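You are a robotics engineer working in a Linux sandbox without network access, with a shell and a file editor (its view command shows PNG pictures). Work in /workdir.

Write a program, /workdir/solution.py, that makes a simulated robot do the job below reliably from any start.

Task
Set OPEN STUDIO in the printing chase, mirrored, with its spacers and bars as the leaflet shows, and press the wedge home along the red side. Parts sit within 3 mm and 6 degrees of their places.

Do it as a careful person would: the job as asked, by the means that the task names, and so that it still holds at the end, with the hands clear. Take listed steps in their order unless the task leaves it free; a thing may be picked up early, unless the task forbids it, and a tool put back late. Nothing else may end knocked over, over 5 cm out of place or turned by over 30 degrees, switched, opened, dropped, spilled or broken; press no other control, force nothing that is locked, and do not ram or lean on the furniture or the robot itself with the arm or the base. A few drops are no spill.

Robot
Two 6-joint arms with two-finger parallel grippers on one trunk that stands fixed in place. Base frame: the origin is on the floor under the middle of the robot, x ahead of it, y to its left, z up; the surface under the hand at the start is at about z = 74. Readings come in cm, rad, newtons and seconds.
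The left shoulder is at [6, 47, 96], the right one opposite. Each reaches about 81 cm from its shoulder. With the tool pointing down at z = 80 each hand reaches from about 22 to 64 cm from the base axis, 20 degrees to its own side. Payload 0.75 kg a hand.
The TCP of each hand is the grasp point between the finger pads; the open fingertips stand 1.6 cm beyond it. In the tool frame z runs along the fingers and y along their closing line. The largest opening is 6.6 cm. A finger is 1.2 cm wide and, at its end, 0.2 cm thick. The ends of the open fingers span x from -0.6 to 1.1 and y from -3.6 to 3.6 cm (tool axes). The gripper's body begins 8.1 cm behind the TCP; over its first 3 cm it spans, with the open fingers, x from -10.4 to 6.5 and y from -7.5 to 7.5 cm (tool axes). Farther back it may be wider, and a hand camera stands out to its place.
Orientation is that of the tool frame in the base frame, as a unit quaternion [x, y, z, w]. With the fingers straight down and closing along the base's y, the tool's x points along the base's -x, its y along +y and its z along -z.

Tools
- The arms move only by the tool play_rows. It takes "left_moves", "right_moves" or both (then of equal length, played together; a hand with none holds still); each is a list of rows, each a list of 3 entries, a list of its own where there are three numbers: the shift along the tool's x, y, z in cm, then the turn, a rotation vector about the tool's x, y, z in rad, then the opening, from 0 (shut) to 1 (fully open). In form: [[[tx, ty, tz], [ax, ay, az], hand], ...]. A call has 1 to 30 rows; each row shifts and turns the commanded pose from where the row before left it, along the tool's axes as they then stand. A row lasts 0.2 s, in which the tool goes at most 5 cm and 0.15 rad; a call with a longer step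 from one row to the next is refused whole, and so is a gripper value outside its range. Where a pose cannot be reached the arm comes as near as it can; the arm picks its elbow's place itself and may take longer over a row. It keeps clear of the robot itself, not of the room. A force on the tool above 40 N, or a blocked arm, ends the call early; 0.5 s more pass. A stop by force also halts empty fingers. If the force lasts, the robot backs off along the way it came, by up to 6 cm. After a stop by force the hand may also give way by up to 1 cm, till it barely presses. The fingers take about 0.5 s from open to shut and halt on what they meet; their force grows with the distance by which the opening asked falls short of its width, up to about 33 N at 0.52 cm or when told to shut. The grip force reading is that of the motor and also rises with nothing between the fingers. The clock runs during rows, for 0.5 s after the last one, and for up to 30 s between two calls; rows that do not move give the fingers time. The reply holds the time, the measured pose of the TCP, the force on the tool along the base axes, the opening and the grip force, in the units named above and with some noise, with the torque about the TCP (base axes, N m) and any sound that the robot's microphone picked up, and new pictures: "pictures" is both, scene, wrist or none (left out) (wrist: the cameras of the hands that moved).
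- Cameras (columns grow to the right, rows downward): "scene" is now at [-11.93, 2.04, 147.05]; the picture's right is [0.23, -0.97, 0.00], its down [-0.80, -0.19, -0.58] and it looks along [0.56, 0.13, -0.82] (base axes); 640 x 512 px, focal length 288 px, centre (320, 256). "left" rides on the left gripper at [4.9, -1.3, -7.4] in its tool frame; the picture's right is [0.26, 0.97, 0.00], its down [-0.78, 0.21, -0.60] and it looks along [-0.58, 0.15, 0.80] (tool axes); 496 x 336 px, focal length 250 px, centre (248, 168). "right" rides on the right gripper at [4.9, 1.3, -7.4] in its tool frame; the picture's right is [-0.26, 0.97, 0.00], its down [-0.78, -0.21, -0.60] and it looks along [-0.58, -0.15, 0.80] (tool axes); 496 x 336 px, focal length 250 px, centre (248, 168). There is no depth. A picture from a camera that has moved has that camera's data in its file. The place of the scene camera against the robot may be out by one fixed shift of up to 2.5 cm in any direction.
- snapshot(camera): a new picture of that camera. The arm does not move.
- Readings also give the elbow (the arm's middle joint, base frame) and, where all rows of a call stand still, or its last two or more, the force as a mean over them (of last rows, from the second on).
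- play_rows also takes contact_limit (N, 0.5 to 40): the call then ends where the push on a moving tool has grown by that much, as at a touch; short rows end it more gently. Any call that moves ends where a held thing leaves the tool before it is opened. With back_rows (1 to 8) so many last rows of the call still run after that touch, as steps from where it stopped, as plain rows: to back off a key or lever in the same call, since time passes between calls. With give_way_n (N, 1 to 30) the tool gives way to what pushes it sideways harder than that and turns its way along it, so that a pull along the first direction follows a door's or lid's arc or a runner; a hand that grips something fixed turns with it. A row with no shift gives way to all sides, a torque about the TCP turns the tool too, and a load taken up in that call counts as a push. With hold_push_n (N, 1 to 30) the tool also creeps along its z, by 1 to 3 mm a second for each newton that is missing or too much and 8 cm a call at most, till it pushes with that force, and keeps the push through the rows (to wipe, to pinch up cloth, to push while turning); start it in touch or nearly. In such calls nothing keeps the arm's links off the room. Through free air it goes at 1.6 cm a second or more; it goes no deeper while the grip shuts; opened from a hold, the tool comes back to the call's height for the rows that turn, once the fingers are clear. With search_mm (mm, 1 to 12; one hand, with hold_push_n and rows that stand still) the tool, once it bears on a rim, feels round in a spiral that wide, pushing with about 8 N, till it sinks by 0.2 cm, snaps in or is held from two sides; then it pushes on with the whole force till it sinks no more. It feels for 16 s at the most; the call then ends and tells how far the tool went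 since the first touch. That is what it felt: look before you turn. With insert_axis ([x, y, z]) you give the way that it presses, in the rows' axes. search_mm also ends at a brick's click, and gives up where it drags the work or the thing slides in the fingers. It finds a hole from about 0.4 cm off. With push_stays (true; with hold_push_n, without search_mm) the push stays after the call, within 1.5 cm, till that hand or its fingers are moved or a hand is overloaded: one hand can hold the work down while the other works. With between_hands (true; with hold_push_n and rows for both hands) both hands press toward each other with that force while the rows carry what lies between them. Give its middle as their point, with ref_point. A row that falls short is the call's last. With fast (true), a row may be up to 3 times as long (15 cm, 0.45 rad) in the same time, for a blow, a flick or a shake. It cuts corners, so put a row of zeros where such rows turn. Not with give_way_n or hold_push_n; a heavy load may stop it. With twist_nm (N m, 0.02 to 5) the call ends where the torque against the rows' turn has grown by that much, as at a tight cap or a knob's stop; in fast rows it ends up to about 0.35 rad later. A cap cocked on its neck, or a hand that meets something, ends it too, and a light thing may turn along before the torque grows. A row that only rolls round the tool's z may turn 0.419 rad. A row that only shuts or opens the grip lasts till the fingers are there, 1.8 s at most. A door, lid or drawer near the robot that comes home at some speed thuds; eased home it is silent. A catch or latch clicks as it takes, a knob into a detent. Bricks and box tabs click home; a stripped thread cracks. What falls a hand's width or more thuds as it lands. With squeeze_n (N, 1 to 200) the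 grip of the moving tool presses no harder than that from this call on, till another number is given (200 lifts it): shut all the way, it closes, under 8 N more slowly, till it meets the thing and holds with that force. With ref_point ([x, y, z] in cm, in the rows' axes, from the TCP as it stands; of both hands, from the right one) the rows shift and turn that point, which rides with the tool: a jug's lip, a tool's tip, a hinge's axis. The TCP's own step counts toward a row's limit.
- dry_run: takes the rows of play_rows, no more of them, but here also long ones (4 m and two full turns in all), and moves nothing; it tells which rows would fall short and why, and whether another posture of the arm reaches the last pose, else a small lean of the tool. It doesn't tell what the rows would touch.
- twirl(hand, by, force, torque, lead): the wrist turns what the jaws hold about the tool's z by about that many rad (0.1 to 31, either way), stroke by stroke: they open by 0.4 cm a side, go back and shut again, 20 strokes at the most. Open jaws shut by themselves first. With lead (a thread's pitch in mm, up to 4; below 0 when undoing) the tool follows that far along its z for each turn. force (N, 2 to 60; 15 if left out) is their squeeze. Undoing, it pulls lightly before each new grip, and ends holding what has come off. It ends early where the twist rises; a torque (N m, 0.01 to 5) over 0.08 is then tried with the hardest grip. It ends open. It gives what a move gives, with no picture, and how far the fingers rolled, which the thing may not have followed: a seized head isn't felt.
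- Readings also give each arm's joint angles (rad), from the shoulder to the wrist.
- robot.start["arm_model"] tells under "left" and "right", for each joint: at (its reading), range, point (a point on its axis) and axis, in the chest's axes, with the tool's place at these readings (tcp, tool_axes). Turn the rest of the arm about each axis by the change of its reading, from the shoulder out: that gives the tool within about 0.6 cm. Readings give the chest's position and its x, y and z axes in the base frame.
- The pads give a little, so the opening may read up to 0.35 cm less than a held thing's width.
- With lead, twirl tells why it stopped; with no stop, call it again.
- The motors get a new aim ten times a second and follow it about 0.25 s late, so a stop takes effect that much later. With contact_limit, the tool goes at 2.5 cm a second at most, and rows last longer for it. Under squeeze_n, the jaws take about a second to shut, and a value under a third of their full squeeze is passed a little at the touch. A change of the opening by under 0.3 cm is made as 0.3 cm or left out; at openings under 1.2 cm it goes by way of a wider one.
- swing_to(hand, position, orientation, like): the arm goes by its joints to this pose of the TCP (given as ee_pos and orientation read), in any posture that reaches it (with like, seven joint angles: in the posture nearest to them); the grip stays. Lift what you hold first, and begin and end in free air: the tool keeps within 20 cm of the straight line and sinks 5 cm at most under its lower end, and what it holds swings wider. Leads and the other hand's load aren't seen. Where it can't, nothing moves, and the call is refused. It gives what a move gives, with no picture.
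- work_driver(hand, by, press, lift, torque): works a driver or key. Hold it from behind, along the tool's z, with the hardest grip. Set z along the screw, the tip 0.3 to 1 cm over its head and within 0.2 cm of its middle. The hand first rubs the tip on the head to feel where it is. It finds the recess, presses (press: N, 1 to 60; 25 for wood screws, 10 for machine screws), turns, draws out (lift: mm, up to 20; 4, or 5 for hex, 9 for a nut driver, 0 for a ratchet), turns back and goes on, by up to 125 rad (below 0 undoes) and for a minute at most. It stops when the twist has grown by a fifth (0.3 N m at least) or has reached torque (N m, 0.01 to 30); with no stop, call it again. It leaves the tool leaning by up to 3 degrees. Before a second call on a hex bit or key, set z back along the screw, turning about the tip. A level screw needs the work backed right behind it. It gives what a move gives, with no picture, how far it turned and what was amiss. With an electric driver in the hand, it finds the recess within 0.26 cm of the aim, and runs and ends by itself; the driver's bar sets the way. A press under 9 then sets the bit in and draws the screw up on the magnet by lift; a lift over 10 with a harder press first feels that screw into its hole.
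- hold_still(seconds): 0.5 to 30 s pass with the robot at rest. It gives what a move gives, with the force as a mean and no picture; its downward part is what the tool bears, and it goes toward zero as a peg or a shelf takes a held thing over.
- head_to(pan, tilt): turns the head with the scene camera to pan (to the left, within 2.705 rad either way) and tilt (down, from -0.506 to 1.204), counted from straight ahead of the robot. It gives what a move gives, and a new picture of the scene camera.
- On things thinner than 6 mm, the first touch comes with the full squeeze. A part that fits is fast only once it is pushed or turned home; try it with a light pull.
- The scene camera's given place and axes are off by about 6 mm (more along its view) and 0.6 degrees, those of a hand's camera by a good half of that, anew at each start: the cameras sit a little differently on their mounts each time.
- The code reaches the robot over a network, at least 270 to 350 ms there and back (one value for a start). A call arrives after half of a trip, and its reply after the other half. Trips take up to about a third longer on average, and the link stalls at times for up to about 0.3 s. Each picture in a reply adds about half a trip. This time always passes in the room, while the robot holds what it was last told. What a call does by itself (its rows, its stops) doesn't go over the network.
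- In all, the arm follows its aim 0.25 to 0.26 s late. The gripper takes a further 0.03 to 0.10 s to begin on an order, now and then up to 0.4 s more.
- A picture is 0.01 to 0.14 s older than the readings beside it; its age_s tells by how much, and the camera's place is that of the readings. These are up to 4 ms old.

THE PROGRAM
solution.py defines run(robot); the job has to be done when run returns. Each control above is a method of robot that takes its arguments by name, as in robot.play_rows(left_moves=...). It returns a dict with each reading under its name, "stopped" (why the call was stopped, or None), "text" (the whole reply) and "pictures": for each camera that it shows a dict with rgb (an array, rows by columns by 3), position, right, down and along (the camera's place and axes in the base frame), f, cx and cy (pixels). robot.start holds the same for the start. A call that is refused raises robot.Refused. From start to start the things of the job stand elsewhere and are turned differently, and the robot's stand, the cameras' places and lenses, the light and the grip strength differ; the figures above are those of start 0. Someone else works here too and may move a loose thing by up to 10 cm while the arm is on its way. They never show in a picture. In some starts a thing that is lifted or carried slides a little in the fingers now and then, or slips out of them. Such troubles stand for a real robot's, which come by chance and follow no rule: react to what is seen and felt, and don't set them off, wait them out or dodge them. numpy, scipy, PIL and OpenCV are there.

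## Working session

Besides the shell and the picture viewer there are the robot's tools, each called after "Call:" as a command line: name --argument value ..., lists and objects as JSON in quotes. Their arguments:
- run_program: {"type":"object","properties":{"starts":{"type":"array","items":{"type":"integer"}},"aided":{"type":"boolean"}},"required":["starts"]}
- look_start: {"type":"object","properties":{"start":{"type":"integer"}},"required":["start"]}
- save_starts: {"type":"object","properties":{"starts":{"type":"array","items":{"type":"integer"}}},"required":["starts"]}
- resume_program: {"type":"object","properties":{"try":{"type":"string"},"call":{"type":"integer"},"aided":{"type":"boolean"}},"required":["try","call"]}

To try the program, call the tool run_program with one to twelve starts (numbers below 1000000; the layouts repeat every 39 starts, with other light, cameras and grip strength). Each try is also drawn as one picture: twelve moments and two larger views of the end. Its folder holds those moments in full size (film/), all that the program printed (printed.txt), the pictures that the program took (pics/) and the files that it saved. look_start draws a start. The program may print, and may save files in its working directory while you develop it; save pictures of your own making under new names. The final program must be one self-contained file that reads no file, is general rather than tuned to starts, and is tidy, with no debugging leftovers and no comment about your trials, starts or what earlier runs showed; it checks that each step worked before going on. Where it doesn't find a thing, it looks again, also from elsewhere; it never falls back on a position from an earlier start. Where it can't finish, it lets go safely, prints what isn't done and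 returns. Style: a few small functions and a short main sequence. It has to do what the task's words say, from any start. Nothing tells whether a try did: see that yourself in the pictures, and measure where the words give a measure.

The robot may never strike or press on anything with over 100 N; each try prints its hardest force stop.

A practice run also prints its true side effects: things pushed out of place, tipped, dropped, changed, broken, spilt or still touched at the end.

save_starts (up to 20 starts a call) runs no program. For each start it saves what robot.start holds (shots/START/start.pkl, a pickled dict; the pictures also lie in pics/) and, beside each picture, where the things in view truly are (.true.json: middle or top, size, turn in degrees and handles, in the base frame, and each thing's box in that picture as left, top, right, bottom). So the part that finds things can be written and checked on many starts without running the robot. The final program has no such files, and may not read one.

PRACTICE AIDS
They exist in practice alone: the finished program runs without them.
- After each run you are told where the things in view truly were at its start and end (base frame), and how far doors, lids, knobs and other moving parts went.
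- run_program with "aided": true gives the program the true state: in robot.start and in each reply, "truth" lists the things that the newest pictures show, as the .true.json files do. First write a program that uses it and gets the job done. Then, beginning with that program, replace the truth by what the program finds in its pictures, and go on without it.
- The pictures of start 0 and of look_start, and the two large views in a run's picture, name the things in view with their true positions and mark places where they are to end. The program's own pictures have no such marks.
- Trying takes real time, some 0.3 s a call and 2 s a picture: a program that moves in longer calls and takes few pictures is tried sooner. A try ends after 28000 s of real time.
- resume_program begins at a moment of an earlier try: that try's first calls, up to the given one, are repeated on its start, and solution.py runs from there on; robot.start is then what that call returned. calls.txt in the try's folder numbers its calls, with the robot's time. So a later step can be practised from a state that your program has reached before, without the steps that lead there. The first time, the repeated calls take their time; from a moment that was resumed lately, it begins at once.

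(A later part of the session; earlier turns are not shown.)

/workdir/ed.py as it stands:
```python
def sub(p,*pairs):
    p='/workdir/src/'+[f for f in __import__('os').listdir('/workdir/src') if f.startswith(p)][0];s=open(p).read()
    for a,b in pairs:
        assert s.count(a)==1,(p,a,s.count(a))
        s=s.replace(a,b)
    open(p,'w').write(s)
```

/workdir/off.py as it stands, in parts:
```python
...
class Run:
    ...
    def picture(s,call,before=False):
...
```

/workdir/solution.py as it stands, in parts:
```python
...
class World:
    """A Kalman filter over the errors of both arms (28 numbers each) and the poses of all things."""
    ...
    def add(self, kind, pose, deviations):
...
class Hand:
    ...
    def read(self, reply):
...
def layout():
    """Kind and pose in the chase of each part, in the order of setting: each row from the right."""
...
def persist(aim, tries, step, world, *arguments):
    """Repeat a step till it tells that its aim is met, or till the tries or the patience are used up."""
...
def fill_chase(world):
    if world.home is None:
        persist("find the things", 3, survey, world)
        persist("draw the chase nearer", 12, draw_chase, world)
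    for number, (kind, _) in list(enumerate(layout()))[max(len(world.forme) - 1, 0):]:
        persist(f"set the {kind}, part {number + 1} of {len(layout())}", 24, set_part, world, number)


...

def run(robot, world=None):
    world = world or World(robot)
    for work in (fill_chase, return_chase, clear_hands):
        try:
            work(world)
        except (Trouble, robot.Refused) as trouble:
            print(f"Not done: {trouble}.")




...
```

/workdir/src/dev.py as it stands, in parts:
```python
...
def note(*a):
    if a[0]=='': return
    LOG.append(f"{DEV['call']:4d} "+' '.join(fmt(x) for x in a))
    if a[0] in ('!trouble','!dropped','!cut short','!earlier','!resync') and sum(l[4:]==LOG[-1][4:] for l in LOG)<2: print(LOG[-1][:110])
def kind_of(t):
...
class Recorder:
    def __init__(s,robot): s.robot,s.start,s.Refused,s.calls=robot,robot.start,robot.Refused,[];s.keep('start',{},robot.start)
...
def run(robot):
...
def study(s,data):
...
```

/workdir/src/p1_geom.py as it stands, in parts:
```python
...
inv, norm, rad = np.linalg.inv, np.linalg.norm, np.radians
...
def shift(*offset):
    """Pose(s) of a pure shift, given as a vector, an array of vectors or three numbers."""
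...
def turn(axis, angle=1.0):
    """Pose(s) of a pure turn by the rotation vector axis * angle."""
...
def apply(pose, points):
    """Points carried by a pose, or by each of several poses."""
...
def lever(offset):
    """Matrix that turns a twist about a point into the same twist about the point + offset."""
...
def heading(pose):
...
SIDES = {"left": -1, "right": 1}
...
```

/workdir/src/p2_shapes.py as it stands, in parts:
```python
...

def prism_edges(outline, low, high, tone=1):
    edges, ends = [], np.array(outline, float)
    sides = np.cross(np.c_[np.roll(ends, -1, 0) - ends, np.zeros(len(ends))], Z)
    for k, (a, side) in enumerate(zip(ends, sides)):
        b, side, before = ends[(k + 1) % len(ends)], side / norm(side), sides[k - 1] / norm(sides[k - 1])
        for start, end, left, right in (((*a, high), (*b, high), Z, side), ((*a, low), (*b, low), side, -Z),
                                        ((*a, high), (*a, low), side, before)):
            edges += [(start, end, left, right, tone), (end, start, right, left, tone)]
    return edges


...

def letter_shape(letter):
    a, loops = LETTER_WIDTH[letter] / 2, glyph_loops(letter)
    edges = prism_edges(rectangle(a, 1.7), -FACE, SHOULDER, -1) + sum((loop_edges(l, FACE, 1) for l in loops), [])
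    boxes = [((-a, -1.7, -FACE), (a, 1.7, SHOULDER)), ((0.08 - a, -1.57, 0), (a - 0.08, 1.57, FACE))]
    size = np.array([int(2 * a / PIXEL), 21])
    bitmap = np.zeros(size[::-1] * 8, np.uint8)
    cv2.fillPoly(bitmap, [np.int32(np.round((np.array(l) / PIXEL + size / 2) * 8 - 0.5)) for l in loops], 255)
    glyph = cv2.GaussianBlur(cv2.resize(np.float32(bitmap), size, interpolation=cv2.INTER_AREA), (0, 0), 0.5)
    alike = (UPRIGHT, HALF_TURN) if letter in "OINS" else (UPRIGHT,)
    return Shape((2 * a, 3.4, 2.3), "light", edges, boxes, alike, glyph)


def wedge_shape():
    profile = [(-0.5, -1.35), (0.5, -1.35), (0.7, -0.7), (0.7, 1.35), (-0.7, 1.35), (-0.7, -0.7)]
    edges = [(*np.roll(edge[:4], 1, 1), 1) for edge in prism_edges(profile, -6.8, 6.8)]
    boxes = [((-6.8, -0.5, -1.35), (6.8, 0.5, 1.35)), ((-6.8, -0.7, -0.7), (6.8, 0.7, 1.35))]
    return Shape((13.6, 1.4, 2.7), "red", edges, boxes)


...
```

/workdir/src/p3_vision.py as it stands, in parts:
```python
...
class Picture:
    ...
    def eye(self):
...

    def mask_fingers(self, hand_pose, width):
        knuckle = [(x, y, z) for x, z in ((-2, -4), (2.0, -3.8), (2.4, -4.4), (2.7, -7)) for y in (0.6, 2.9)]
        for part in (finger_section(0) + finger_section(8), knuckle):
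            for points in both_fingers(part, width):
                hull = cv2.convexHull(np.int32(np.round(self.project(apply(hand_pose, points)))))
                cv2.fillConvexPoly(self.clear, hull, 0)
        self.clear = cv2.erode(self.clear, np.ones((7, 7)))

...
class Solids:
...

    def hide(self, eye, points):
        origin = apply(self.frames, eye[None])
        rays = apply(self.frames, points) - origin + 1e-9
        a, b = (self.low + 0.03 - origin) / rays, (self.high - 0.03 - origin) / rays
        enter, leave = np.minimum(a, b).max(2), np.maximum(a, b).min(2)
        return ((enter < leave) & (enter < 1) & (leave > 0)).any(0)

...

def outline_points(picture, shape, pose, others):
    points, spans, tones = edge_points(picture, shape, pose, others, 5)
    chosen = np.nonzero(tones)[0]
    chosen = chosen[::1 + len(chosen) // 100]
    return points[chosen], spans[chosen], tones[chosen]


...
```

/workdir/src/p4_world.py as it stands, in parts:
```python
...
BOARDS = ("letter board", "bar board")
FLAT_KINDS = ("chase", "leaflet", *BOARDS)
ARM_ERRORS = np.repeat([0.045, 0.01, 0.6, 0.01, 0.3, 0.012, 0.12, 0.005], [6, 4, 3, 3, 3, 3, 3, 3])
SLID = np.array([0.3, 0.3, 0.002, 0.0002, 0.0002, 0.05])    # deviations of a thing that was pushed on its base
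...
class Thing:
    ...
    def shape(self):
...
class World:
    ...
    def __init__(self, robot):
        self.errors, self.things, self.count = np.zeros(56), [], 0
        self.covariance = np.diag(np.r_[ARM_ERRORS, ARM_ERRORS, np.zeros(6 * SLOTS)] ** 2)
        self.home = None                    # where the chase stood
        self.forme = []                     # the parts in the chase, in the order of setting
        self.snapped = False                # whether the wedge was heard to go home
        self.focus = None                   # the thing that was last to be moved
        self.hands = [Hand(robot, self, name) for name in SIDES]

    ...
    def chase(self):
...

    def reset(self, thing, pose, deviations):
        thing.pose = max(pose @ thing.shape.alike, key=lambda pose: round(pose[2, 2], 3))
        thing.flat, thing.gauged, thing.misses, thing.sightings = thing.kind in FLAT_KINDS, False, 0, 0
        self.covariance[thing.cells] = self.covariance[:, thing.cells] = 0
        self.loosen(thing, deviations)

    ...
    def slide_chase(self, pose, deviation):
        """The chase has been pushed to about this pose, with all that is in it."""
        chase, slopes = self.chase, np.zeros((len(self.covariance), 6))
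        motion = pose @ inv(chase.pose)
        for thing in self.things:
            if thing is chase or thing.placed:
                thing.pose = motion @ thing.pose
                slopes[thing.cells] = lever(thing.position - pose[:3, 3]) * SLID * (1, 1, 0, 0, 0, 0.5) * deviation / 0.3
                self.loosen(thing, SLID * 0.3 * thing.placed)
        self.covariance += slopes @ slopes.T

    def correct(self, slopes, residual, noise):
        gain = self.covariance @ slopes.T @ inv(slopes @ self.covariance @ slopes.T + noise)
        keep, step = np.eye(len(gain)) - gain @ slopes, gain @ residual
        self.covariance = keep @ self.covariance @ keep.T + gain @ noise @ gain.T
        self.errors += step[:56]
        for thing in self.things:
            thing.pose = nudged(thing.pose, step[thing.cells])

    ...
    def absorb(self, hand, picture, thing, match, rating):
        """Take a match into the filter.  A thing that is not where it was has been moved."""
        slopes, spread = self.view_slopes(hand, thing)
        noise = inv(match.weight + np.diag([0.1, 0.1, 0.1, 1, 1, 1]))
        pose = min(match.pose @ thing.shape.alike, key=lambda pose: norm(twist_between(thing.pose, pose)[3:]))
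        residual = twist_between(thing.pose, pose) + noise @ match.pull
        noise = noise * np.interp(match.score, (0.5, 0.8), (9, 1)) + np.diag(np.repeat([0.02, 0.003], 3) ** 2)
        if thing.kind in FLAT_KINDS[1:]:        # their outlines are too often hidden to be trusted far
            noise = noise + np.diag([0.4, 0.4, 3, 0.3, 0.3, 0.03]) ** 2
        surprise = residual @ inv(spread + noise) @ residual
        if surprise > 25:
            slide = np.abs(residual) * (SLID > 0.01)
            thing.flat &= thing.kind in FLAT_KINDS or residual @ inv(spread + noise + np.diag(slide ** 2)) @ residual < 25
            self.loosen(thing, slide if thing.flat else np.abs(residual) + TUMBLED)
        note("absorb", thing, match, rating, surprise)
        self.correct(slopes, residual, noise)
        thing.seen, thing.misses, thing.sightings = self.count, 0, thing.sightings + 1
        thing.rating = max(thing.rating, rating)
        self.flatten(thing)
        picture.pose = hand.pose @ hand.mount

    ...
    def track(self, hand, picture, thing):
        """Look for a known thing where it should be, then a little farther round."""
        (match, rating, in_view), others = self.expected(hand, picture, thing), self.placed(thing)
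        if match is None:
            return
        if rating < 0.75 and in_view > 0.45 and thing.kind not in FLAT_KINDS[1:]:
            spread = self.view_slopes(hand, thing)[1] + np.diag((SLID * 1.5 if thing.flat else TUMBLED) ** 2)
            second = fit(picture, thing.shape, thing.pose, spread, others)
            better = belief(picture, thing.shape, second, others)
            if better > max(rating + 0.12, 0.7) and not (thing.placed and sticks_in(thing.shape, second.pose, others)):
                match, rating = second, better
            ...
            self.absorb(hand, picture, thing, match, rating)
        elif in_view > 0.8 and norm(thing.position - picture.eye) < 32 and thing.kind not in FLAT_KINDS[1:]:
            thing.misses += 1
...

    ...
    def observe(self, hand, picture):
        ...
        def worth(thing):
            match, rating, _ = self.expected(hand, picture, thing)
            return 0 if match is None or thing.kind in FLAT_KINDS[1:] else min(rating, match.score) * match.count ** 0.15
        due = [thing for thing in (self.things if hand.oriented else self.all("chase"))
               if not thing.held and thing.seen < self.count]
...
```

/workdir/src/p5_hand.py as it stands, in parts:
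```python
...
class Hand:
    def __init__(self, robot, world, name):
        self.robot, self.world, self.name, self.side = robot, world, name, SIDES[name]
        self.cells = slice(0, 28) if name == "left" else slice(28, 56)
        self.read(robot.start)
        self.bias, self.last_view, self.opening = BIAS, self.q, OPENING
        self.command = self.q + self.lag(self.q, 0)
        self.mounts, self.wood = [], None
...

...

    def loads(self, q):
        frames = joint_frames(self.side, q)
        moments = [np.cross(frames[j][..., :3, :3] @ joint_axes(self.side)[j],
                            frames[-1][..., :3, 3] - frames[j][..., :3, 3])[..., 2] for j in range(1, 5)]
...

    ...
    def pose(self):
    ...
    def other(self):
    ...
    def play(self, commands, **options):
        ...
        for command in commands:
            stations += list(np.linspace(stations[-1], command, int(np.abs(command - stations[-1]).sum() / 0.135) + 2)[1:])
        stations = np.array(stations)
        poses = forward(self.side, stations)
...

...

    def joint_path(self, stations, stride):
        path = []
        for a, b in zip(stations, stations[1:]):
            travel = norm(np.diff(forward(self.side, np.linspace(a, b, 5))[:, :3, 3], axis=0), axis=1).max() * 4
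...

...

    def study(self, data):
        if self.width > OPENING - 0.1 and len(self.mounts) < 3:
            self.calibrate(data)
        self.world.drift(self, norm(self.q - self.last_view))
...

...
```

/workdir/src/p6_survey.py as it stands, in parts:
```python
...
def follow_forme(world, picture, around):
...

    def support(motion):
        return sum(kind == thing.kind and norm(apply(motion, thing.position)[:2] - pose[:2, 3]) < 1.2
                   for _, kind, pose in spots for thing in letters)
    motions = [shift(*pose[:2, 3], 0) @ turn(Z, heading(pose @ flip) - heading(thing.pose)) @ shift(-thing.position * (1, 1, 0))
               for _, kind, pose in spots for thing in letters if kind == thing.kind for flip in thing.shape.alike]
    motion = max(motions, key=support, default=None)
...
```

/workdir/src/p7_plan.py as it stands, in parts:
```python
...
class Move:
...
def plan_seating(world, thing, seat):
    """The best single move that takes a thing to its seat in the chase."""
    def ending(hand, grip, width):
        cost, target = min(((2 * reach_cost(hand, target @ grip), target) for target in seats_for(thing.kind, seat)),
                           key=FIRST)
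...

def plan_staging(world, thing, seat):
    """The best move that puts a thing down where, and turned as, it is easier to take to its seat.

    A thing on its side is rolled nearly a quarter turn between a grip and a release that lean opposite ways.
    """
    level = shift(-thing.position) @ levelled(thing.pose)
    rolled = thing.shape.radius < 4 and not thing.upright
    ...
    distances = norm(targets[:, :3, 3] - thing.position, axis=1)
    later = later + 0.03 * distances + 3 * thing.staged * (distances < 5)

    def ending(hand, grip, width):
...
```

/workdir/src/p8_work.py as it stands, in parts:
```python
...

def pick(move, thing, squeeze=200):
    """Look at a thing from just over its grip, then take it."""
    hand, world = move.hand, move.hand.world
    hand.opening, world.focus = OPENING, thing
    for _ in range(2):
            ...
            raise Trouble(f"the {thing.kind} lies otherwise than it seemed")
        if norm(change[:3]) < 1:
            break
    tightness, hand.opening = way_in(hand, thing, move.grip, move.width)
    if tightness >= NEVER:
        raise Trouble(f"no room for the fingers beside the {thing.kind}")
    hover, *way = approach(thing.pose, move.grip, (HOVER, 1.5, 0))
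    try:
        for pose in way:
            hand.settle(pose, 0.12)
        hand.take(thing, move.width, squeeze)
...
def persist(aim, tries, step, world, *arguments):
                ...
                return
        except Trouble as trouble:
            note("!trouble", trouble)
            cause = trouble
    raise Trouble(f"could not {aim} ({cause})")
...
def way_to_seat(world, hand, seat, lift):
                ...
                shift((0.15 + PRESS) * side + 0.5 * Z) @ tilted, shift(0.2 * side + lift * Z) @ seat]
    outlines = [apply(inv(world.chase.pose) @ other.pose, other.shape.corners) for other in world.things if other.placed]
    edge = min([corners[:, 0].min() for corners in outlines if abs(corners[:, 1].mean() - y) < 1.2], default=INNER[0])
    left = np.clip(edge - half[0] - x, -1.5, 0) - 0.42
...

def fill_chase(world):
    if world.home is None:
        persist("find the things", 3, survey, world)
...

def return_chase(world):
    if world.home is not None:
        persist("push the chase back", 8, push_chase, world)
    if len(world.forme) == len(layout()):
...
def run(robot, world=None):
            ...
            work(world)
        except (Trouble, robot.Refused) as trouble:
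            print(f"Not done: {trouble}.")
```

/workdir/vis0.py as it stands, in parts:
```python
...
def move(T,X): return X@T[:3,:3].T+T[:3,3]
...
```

```bash
cd /workdir && sed -n 60,95p src/dev.py; cat resume.py build.py; cat src/p1_geom.py
```

```text
        out.append((th,e,dy,dt))
    return M,out,[kind_of(t) for t in truth if not any(t is u for _,u in pairs)]
def compare_now(world,calls):
    truth=all_truth(calls)
    if not truth: return
    M,out,missing=compare(world,truth);print(fmt(M),'missing',missing,[k for k in FLAT_KINDS+('A','R') if not world.all(k)],'rms',np.round(np.sqrt(np.median([e**2 for _,e,_,_ in out],0)),2))
    for th,e,dy,dt in out:
        if norm(e)>.8 or (th.kind!='spacer' and (abs(dy)>6 or abs(dt)>8)) or th.misses: print('   ',fmt(th),np.round(e,2),f'{dy:.1f} {dt:.1f} flat{th.flat:d} m{th.misses} s{th.sightings} d{th.detail:.1f} r{th.rating:.2f}')
def true_misfit(kind,slot):
    T=DEV['truth'];c=[t for t in T if kind_of(t)=='chase'];P=[t for t in T if kind_of(t)==kind]
    if c: DEV['chase']=c[0]
    if not P or 'chase' not in DEV: return 'n/a'
    c=DEV['chase'];C=shift(*c['centre'])@turn(Z,rad(c['yaw']));t=min(P,key=lambda t:norm(apply(C,slot[:3,3])-t['centre']))
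    d=apply(inv(C),t['centre'])-slot[:3,3]
    return f"true({d[0]:.1f},{d[1]:.1f},{d[2]:.1f} y{(t['yaw']-c['yaw']+90)%180-90:.0f} t{t['tilt']}) ch{c['centre'][:2]}{c['yaw']:.0f}"
SNAPS=[];CHECKS={}
def checkpoint(world):
    CHECKS[DEV['call']]=pickle.dumps(([dict(t.__dict__) for t in world.things],{k:[t.slot for t in v] if k=='forme' else v for k,v in world.__dict__.items() if k not in('things','hands','focus')},[{k:v for k,v in h.__dict__.items() if k not in('world','held','robot','reply')} for h in world.hands]))
def restore(robot,blob):
    T,W,H=pickle.loads(blob);w=World(robot);w.__dict__.update(W)
    for d in T: t=Thing(d['kind'],d['pose'],d['slot']);t.__dict__.update(d);w.things.append(t)
    w.forme=[[t for t in w.things if t.slot==k][0] for k in w.forme]
    for h,d in zip(w.hands,H): h.__dict__.update(d);h.robot=robot;h.read(robot.start)
    return w
_study=Hand.study
def study(s,data):
    before=[(t.kind,t.slot,t.pose.copy(),t.held,t.placed) for t in s.world.things];g=s.grasp if s.held else None;hp=s.pose
    p=_study(s,data)
    SNAPS.append(dict(call=DEV['call'],hand=s.name,hand_before=hp,hand_pose=s.pose,mount=s.mount,width=s.width,wood=s.wood,before=before,grasp_before=g,grasp=s.grasp if s.held else None,things=[(t.kind,t.slot,t.pose.copy(),t.held,t.placed) for t in s.world.things]))
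    return p
Hand.study=study
"""python3 resume.py RUN | python3 resume.py RUN@CALL [RUN@CALL ...] [experiment.py] : dev solution that goes on from checkpoints"""
import sys,pickle,base64,zlib,subprocess
args=sys.argv[1:]
if '@' not in args[0]: print(sorted(pickle.load(open(f'/workdir/runs/{args[0]}/checks.pkl','rb'))));sys.exit()
body=open(args.pop()).read() if args[-1].endswith('.py') else 'def go_on(robot,world): _whole(robot,world)\n'
blobs=[]
for a in args:
    run,call=a.split('@');call=int(call)
    K=pickle.load(open(f'/workdir/runs/{run}/checks.pkl','rb'));r=pickle.load(open(f'/workdir/runs/{run}/rec.pkl','rb'))[call][2]
    blobs.append((list(r['left_joint angles'])+list(r['right_joint angles']),base64.b64encode(zlib.compress(K[call])).decode()))
open('/tmp/exp.py','w').write(f'''import base64,zlib
_whole=run
_BLOBS={blobs!r}
def run(robot):
    q=np.r_[robot.start['left_joint angles'],robot.start['right_joint angles']]
    go_on(robot,restore(robot,zlib.decompress(base64.b64decode(min(_BLOBS,key=lambda b:norm(q-b[0]))[1]))))
'''+body)
subprocess.run(['python3','/workdir/build.py','dev','/tmp/exp.py'])
"""python3 build.py final | python3 build.py dev [experiment.py]  -> solution.py"""
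import sys,glob,re
def source(): return ''.join(open(f).read() for f in sorted(glob.glob('/workdir/src/p*.py')))
if __name__=='__main__':
    s=source()
    if sys.argv[1]=='final':
        s=''.join(l for l in s.splitlines(True) if not re.match(r'\s*(note|checkpoint)\(',l))
    else:
        s+='\n\n'+(open(sys.argv[2]).read() if len(sys.argv)>2 else '')+'\n\n'+open('/workdir/src/dev.py').read()
    compile(s,'solution.py','exec');open('/workdir/solution.py','w').write(s);print(len(s.splitlines()),'lines')
"""Set OPEN STUDIO in a printing chase with two arms and their hand cameras.

Lengths are in cm, angles in rad, and poses are 4x4 matrices in the base frame.  In the frame
of a part as it sits in the chase, x runs along the row, y away from the red side and z up.
"""
import functools
import itertools
import operator
import re
from dataclasses import dataclass

import cv2
import numpy as np
from scipy.spatial.transform import Rotation

inv, norm, rad = np.linalg.inv, np.linalg.norm, np.radians
X, Y, Z = np.eye(3)
RANDOM = np.random.default_rng(0)
BY_COST, FIRST = operator.attrgetter("cost"), operator.itemgetter(0)


class Trouble(Exception):
    """A step did not work as planned."""


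class NoWay(Trouble):
    """An arm has not moved, for want of a clear way."""


# ---------------------------------------------------------------- geometry

def shift(*offset):
    """Pose(s) of a pure shift, given as a vector, an array of vectors or three numbers."""
    offset = np.asarray(offset[0] if len(offset) == 1 else offset, float)
    pose = np.zeros(offset.shape[:-1] + (4, 4)) + np.eye(4)
    pose[..., :3, 3] = offset
    return pose


def turn(axis, angle=1.0):
    """Pose(s) of a pure turn by the rotation vector axis * angle."""
    vector = np.asarray(angle, float)[..., None] * axis
    pose = shift(np.zeros(vector.shape))
    pose[..., :3, :3] = Rotation.from_rotvec(vector.reshape(-1, 3)).as_matrix().reshape(vector.shape + (3,))
    return pose


def apply(pose, points):
    """Points carried by a pose, or by each of several poses."""
    points = np.asarray(points, float)
    origin = pose[..., :3, 3] if points.ndim == 1 else pose[..., None, :3, 3]
    return points @ np.swapaxes(pose[..., :3, :3], -1, -2) + origin


def nudged(pose, twist):
    """The pose shifted by twist[:3] and turned about its own origin by twist[3:] (outer axes)."""
    result = turn(twist[..., 3:]) @ pose
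    result[..., :3, 3] = pose[:3, 3] + twist[..., :3]
    return result


def twist_between(start, end):
    """The twist that nudges one pose into the other."""
    spin = Rotation.from_matrix(end[:3, :3] @ start[:3, :3].T).as_rotvec()
    return np.r_[end[:3, 3] - start[:3, 3], spin]


def lever(offset):
    """Matrix that turns a twist about a point into the same twist about the point + offset."""
    matrix = np.eye(6)
    matrix[:3, 3:] = np.cross(np.eye(3), offset).T
    return matrix


def heading(pose):
    return np.arctan2(pose[1, 0], pose[0, 0])


def grid(*axes):
    """All combinations of the given values, one in each row."""
    return np.array(list(itertools.product(*axes)), float)


# ---------------------------------------------------------------- kinematics

SIDES = {"left": -1, "right": 1}
UPPER_ARM, FOREARM, HAND_LENGTH = np.array([5.955, 0, 30.0]), 30.0, 19.98
JOINT_MIN = np.array([-2.9, -1.6, 0.55, -2.9, 0.3, -2.93])
JOINT_MAX = np.array([2.9, 1.14, 2.7, 2.9, 2.1, 2.93])
DOWN = turn(Y, np.pi)


def shoulder(side):
    return np.array([6.0, -47.0 * side, 96.0])


def joint_frames(side, q):
    """Frames of the six joints and of the tool for the joint angles q (one set or several)."""
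    links = (shoulder(side), 0 * Z, UPPER_ARM, FOREARM * Z, 0 * Z, 0 * Z)
    frames = [np.eye(4)]
    for joint, (link, axis) in enumerate(zip(links, joint_axes(side))):
        frames.append(frames[-1] @ shift(link) @ turn(axis, q[..., joint]))
    return frames[1:] + [frames[-1] @ shift(HAND_LENGTH * Z)]


def joint_axes(side):
    return side * Z, Y, Y, side * Z, Y, side * Z


def forward(side, q):
    return joint_frames(side, q)[-1]


def jacobian(side, q):
    """Twist of the tool for a unit change of each joint."""
    *frames, tool = joint_frames(side, q)
    axes = np.array([frame[:3, :3] @ axis for frame, axis in zip(frames, joint_axes(side))])
    return np.c_[np.cross(axes, [tool[:3, 3] - frame[:3, 3] for frame in frames]), axes].T


def inverse(side, pose):
    """Joint angles, elbow up, for one tool pose or several; a stretched arm if out of reach."""
    x, y, z = np.moveaxis(pose[..., :3, 3] - HAND_LENGTH * pose[..., :3, 2] - shoulder(side), -1, 0)
    upper, crank = norm(UPPER_ARM), np.arctan2(UPPER_ARM[0], UPPER_ARM[2])
    bend = np.arccos(np.clip((x * x + y * y + z * z - upper ** 2 - FOREARM ** 2) / (2 * upper * FOREARM), -1, 1))
    swing = np.arctan2(y, x)
    pitch = np.arctan2(np.hypot(x, y), z) - np.arctan2(FOREARM * np.sin(bend), upper + FOREARM * np.cos(bend))
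    wrist = turn(Y, -pitch - bend) @ turn(Z, -swing) @ pose
    return np.stack([side * swing, pitch - crank, bend + crank,
                     side * np.arctan2(wrist[..., 1, 2], wrist[..., 0, 2]),
                     np.arccos(np.clip(wrist[..., 2, 2], -1, 1)),
                     side * np.arctan2(wrist[..., 2, 1], -wrist[..., 2, 0])], -1)


def within_range(q, slack=0.0):
    return ((q > JOINT_MIN - slack) & (q < JOINT_MAX + slack)).all(-1)
```

```bash
cd /workdir && cat > /tmp/e3.py <<'EOF'
from ed import sub
sub('p8',('''    if world.home is None:
        persist("find the things", 3, survey, world)
        persist("draw the chase nearer", 12, draw_chase, world)
    for number, (kind, _) in list(enumerate(layout()))[max(len(world.forme) - 1, 0):]:
''','''    persist("find the things", 3, survey, world)
    persist("draw the chase nearer", 12, draw_chase, world)
    for number, (kind, _) in enumerate(layout()):
'''),('''def run(robot, world=None):
    world = world or World(robot)
''','''def run(robot):
    world = World(robot)
'''))
EOF
PYTHONPATH=. python3 /tmp/e3.py
cat > build.py <<'EOF'
"""python3 build.py final | python3 build.py dev [experiment.py]  -> solution.py"""
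import sys,glob,re
def source(): return ''.join(open(f).read() for f in sorted(glob.glob('/workdir/src/p*.py')))
def final(): return ''.join(l for l in source().splitlines(True) if not re.match(r'\s*(note|checkpoint)\(',l))
RESUMABLE=[('def run(robot):\n    world = World(robot)\n','def run(robot, world=None):\n    world = world or World(robot)\n'),
 ('    persist("find the things", 3, survey, world)\n    persist("draw the chase nearer", 12, draw_chase, world)\n','    if world.home is None:\n        persist("find the things", 3, survey, world)\n        persist("draw the chase nearer", 12, draw_chase, world)\n'),
 ('in enumerate(layout()):\n        persist(','in list(enumerate(layout()))[max(len(world.forme) - 1, 0):]:\n        persist(')]
if __name__=='__main__':
    if sys.argv[1]=='final': s=final()
    else:
        s=source()
        for a,b in RESUMABLE:
            assert s.count(a)==1,a
            s=s.replace(a,b)
        s+='\n\n'+(open(sys.argv[2]).read() if len(sys.argv)>2 else '')+'\n\n'+open('/workdir/src/dev.py').read()
    compile(s,'solution.py','exec');open('/workdir/solution.py','w').write(s);print(len(s.splitlines()),'lines')
EOF
cat > lint.py <<'EOF'
import ast,re,build,collections,builtins
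s=build.final();T=ast.parse(s)
for i,l in enumerate(s.splitlines(),1):
    if len(l)>120: print('long',i,len(l),l.strip()[:70])
    if l!=l.rstrip(): print('trailing',i)
words=collections.Counter(re.findall(r'\w+',s))
defs=[n for n in ast.walk(T) if isinstance(n,(ast.FunctionDef,ast.ClassDef))]
loads=collections.Counter([n.id for n in ast.walk(T) if isinstance(n,ast.Name) and isinstance(n.ctx,ast.Load)]+[n.attr for n in ast.walk(T) if isinstance(n,ast.Attribute) and isinstance(n.ctx,ast.Load)])
for d in defs:
    if not loads[d.name] and not d.name.startswith('__'): print('unused def',d.name)
top=set()
for n in T.body:
    if isinstance(n,ast.Assign):
        for t in ast.walk(n):
            if isinstance(t,ast.Name) and isinstance(t.ctx,ast.Store):
                top.add(t.id)
                if not loads[t.id]: print('unused const',t.id)
    elif isinstance(n,(ast.Import,ast.ImportFrom)):
        for a in n.names:
            top.add(a.asname or a.name)
            if not loads[a.asname or a.name]: print('unused import',a.name)
    elif isinstance(n,(ast.FunctionDef,ast.ClassDef)): top.add(n.name)
for n in ast.walk(T):
    if isinstance(n,ast.Attribute) and isinstance(n.ctx,ast.Store) and not loads[n.attr]: print('unused attr',n.attr,n.lineno)
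fs=[n for n in T.body if isinstance(n,ast.FunctionDef)]+[m for c in T.body if isinstance(c,ast.ClassDef) for m in c.body if isinstance(m,ast.FunctionDef)]
for d in fs:
    st={n.id for n in ast.walk(d) if isinstance(n,ast.Name) and isinstance(n.ctx,ast.Store)}|{n.arg for n in ast.walk(d) if isinstance(n,ast.arg)}|{n.name for n in ast.walk(d) if isinstance(n,(ast.FunctionDef,ast.ExceptHandler)) and n is not d and n.name}
    ld={n.id for n in ast.walk(d) if isinstance(n,ast.Name) and isinstance(n.ctx,ast.Load)}
    for u in st-ld-{'_','self'}: print('unused var',d.name,u)
    for u in ld-st-top-set(dir(builtins)): print('undefined',d.name,u)
    if d.end_lineno-d.lineno>26: print('big',d.name,d.end_lineno-d.lineno)
print('no doc:',[d.name for d in fs if not ast.get_docstring(d) and d.end_lineno-d.lineno>3])
print(len(s.splitlines()),'lines',len(fs),'functions')
EOF
python3 lint.py
```

```text
long 805 121 slopes[thing.cells] = lever(thing.position - pose[:3, 3]) * SLID * (1,
long 844 122 thing.flat &= thing.kind in FLAT_KINDS or residual @ inv(spread + nois
long 945 121 return 0 if match is None or thing.kind in FLAT_KINDS[1:] else min(rat
long 1125 123 stations += list(np.linspace(stations[-1], command, int(np.abs(command
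long 1414 128 motions = [shift(*pose[:2, 3], 0) @ turn(Z, heading(pose @ flip) - hea
long 2073 121 outlines = [apply(inv(world.chase.pose) @ other.pose, other.shape.corn
unused def run
big plan_staging 30
unused var plan_handover width
big pick 30
no doc: ['prism_edges', 'letter_shape', 'wedge_shape', 'outline_points', 'fill_chase', 'return_chase', 'run', '__init__', '__init__', 'mask_fingers', 'hide', '__init__', '__init__', 'add', 'reset', 'correct', '__init__', 'read', 'loads', 'joint_path', 'study']
2204 lines 196 functions
```

```bash
cd /workdir && export OMP_NUM_THREADS=1 && cat > /tmp/e4.py <<'EOF'
from ed import sub
sub('p4',('''        motion = pose @ inv(chase.pose)
        for thing in self.things:
''','''        motion, deviations = pose @ inv(chase.pose), SLID * (1, 1, 0, 0, 0, 0.5) * deviation / 0.3
        for thing in self.things:
'''),('''lever(thing.position - pose[:3, 3]) * SLID * (1, 1, 0, 0, 0, 0.5) * deviation / 0.3''','''lever(thing.position - pose[:3, 3]) * deviations'''),
('''            thing.flat &= thing.kind in FLAT_KINDS or residual @ inv(spread + noise + np.diag(slide ** 2)) @ residual < 25
''','''            only_slid = residual @ inv(spread + noise + np.diag(slide ** 2)) @ residual < 25
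            thing.flat &= thing.kind in FLAT_KINDS or only_slid
'''),
('''            return 0 if match is None or thing.kind in FLAT_KINDS[1:] else min(rating, match.score) * match.count ** 0.15
''','''            return min(rating, match.score) * match.count ** 0.15 if match and thing.kind not in SCENERY else 0
'''),
('''FLAT_KINDS = ("chase", "leaflet", *BOARDS)
''','''SCENERY = ("leaflet", *BOARDS)
FLAT_KINDS = ("chase", *SCENERY)
'''),
('''        if thing.kind in FLAT_KINDS[1:]:        # their''','''        if thing.kind in SCENERY:       # their'''),
('''in_view > 0.45 and thing.kind not in FLAT_KINDS[1:]''','''in_view > 0.45 and thing.kind not in SCENERY'''),
('''< 32 and thing.kind not in FLAT_KINDS[1:]''','''< 32 and thing.kind not in SCENERY'''),
('''    def reset(self, thing, pose, deviations):
''','''    def reset(self, thing, pose, deviations):
        """Start a thing afresh at a pose, with nothing that ties it to the rest of the state."""
'''),
('''    def correct(self, slopes, residual, noise):
''','''    def correct(self, slopes, residual, noise):
        """One Kalman update."""
'''))
sub('p5',('''            stations += list(np.linspace(stations[-1], command, int(np.abs(command - stations[-1]).sum() / 0.135) + 2)[1:])
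''','''            count = int(np.abs(command - stations[-1]).sum() / 0.135) + 2
            stations += list(np.linspace(stations[-1], command, count)[1:])
'''),
('''    def loads(self, q):
''','''    def loads(self, q):
        """Lever of a weight at the tool about each of the four middle joints, in half metres."""
'''),
('''    def joint_path(self, stations, stride):
''','''    def joint_path(self, stations, stride):
        """Joint angles from station to station, in steps that move the tool by the stride at most."""
'''),
('''    def study(self, data):
''','''    def study(self, data):
        """Check the load and track the known things in a camera's data; gives the picture."""
'''))
sub('p6',('''    def support(motion):
''','''    def on_table(pose):
        return shift(*pose[:2, 3], 0) @ turn(Z, heading(pose))

    def support(motion):
'''),('''    motions = [shift(*pose[:2, 3], 0) @ turn(Z, heading(pose @ flip) - heading(thing.pose)) @ shift(-thing.position * (1, 1, 0))
''','''    motions = [on_table(pose @ flip) @ inv(on_table(thing.pose))
'''))
sub('p8',('''    outlines = [apply(inv(world.chase.pose) @ other.pose, other.shape.corners) for other in world.things if other.placed]
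''','''    outlines = [apply(inv(world.chase.pose) @ part.pose, part.shape.corners) for part in world.things if part.placed]
'''),
('''def pick(move, thing, squeeze=200):
    """Look at a thing from just over its grip, then take it."""
    hand, world = move.hand, move.hand.world
''','''def hover_over(move, thing):
    """Look at a thing from just over its grip, and once more if it is not quite where it was thought."""
    hand, world = move.hand, move.hand.world
'''),
('''        if norm(change[:3]) < 1:
            break
    tightness''','''        if norm(change[:3]) < 1:
            break


def pick(move, thing, squeeze=200):
    """Go down over a thing and take it."""
    hand, world = move.hand, move.hand.world
    hover_over(move, thing)
    tightness'''),
('''        except Trouble as trouble:
            note("!trouble", trouble)
''','''        except (Trouble, ValueError, world.robot.Refused) as trouble:
            note("!trouble", trouble, "" if isinstance(trouble, Trouble) else traceback.format_exc())
'''),
('''def fill_chase(world):
''','''# ---------------------------------------------------------------- the job

def fill_chase(world):
    """Find the things, bring the chase within easy reach and set the parts in the leaflet's order."""
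'''),
('''def return_chase(world):
''','''def return_chase(world):
    """Push the chase back to its place, and see that the wedge has stayed home."""
'''),
('''        except (Trouble, robot.Refused) as trouble:
''','''        except Exception as trouble:        # whatever has failed, the hands are still to be cleared
            note("!failed", traceback.format_exc())
'''))
sub('p4',('''        self.errors, self.things, self.count = np.zeros(56), [], 0
''','''        self.robot, self.errors, self.things, self.count = robot, np.zeros(56), [], 0
'''),('''[Hand(robot, self, name) for name in SIDES]''','''[Hand(self, name) for name in SIDES]'''))
sub('p5',('''    def __init__(self, robot, world, name):
        self.robot, self.world, self.name, self.side = robot, world, name, SIDES[name]
''','''    def __init__(self, world, name):
        self.robot, self.world, self.name, self.side = world.robot, world, name, SIDES[name]
'''),('''        self.read(robot.start)
''','''        self.read(self.robot.start)
'''))
sub('p7',('''    def ending(hand, grip, width):
        apart''','''    def ending(hand, grip, _):
        apart'''),
('''def plan_staging(world, thing, seat):
    """The best move that puts a thing down where, and turned as, it is easier to take to its seat.

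    A thing on its side is rolled nearly a quarter turn between a grip and a release that lean opposite ways.
    """
    level''','''def staging_targets(world, thing, seat):
    """Poses in which a thing may be put down, and what each leaves to be done.

    A thing on its side is rolled nearly a quarter turn between a grip and a release that lean opposite ways.
    """
    level'''),
('''    later = later + 0.03 * distances + 3 * thing.staged * (distances < 5)
''','''    return targets, later + 0.03 * distances + 3 * thing.staged * (distances < 5)


def plan_staging(world, thing, seat):
    """The best move that puts a thing down where, and turned as, it is easier to take to its seat."""
    targets, later = staging_targets(world, thing, seat)
'''))
sub('p2',('''def prism_edges(outline, low, high, tone=1):
''','''def prism_edges(outline, low, high, tone=1):
    """All edges of an upright prism, each once in either direction."""
'''),('''def letter_shape(letter):
''','''def letter_shape(letter):
    """A block with a raised glyph, which is also kept as a bitmap."""
'''),('''def wedge_shape():
''','''def wedge_shape():
    """A tall bar that tapers at its foot."""
'''))
sub('p3',('''    def mask_fingers(self, hand_pose, width):
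''','''    def mask_fingers(self, hand_pose, width):
        """Take the pixels that the fingers cover out of the clear ones."""
'''),('''    def hide(self, eye, points):
''','''    def hide(self, eye, points):
        """Which of the points a box hides from the eye."""
'''),('''def outline_points(picture, shape, pose, others):
''','''def outline_points(picture, shape, pose, others):
    """Up to a hundred edge points at which the shape's colour steps."""
'''))
EOF
PYTHONPATH=. python3 /tmp/e4.py && sed -i "s/not in('things','hands','focus')/not in('things','hands','focus','robot')/; s/if a\[0\] in ('!trouble',/if a[0] in ('!failed','!trouble',/" src/dev.py && python3 lint.py && grep -n "FLAT_KINDS\[1" src/*.py; python3 build.py dev && python3 an70.py
```

```text
unused def run
no doc: ['run', '__init__', '__init__', '__init__', '__init__', 'add', '__init__', 'read']
2236 lines 198 functions
2362 lines
041_start32 255 spacer right 6.53 lift 0.8500000000000002 slack [0.07 0.05 0.09 0.07 0.05] [1 1 1 1 1]
041_start0 266 spacer right 4.86 lift 0.5500000000000002 slack [0.09 0.07 0.1  0.08 0.06] [1 1 1 1 1]
040_start32 270 spacer right 6.5 lift 0.8500000000000002 slack [0.07 0.06 0.09 0.08 0.06] [1 1 1 1 1]
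041_start23 503 I left 2.9 lift 0.9500000000000003 slack [0.49 0.48 0.47 0.47] [5 5 5 5]
041_start23 528 I left 2.7 lift 0.9000000000000002 slack [0.54 0.48 0.49 0.48] [4 4 4 4]
```

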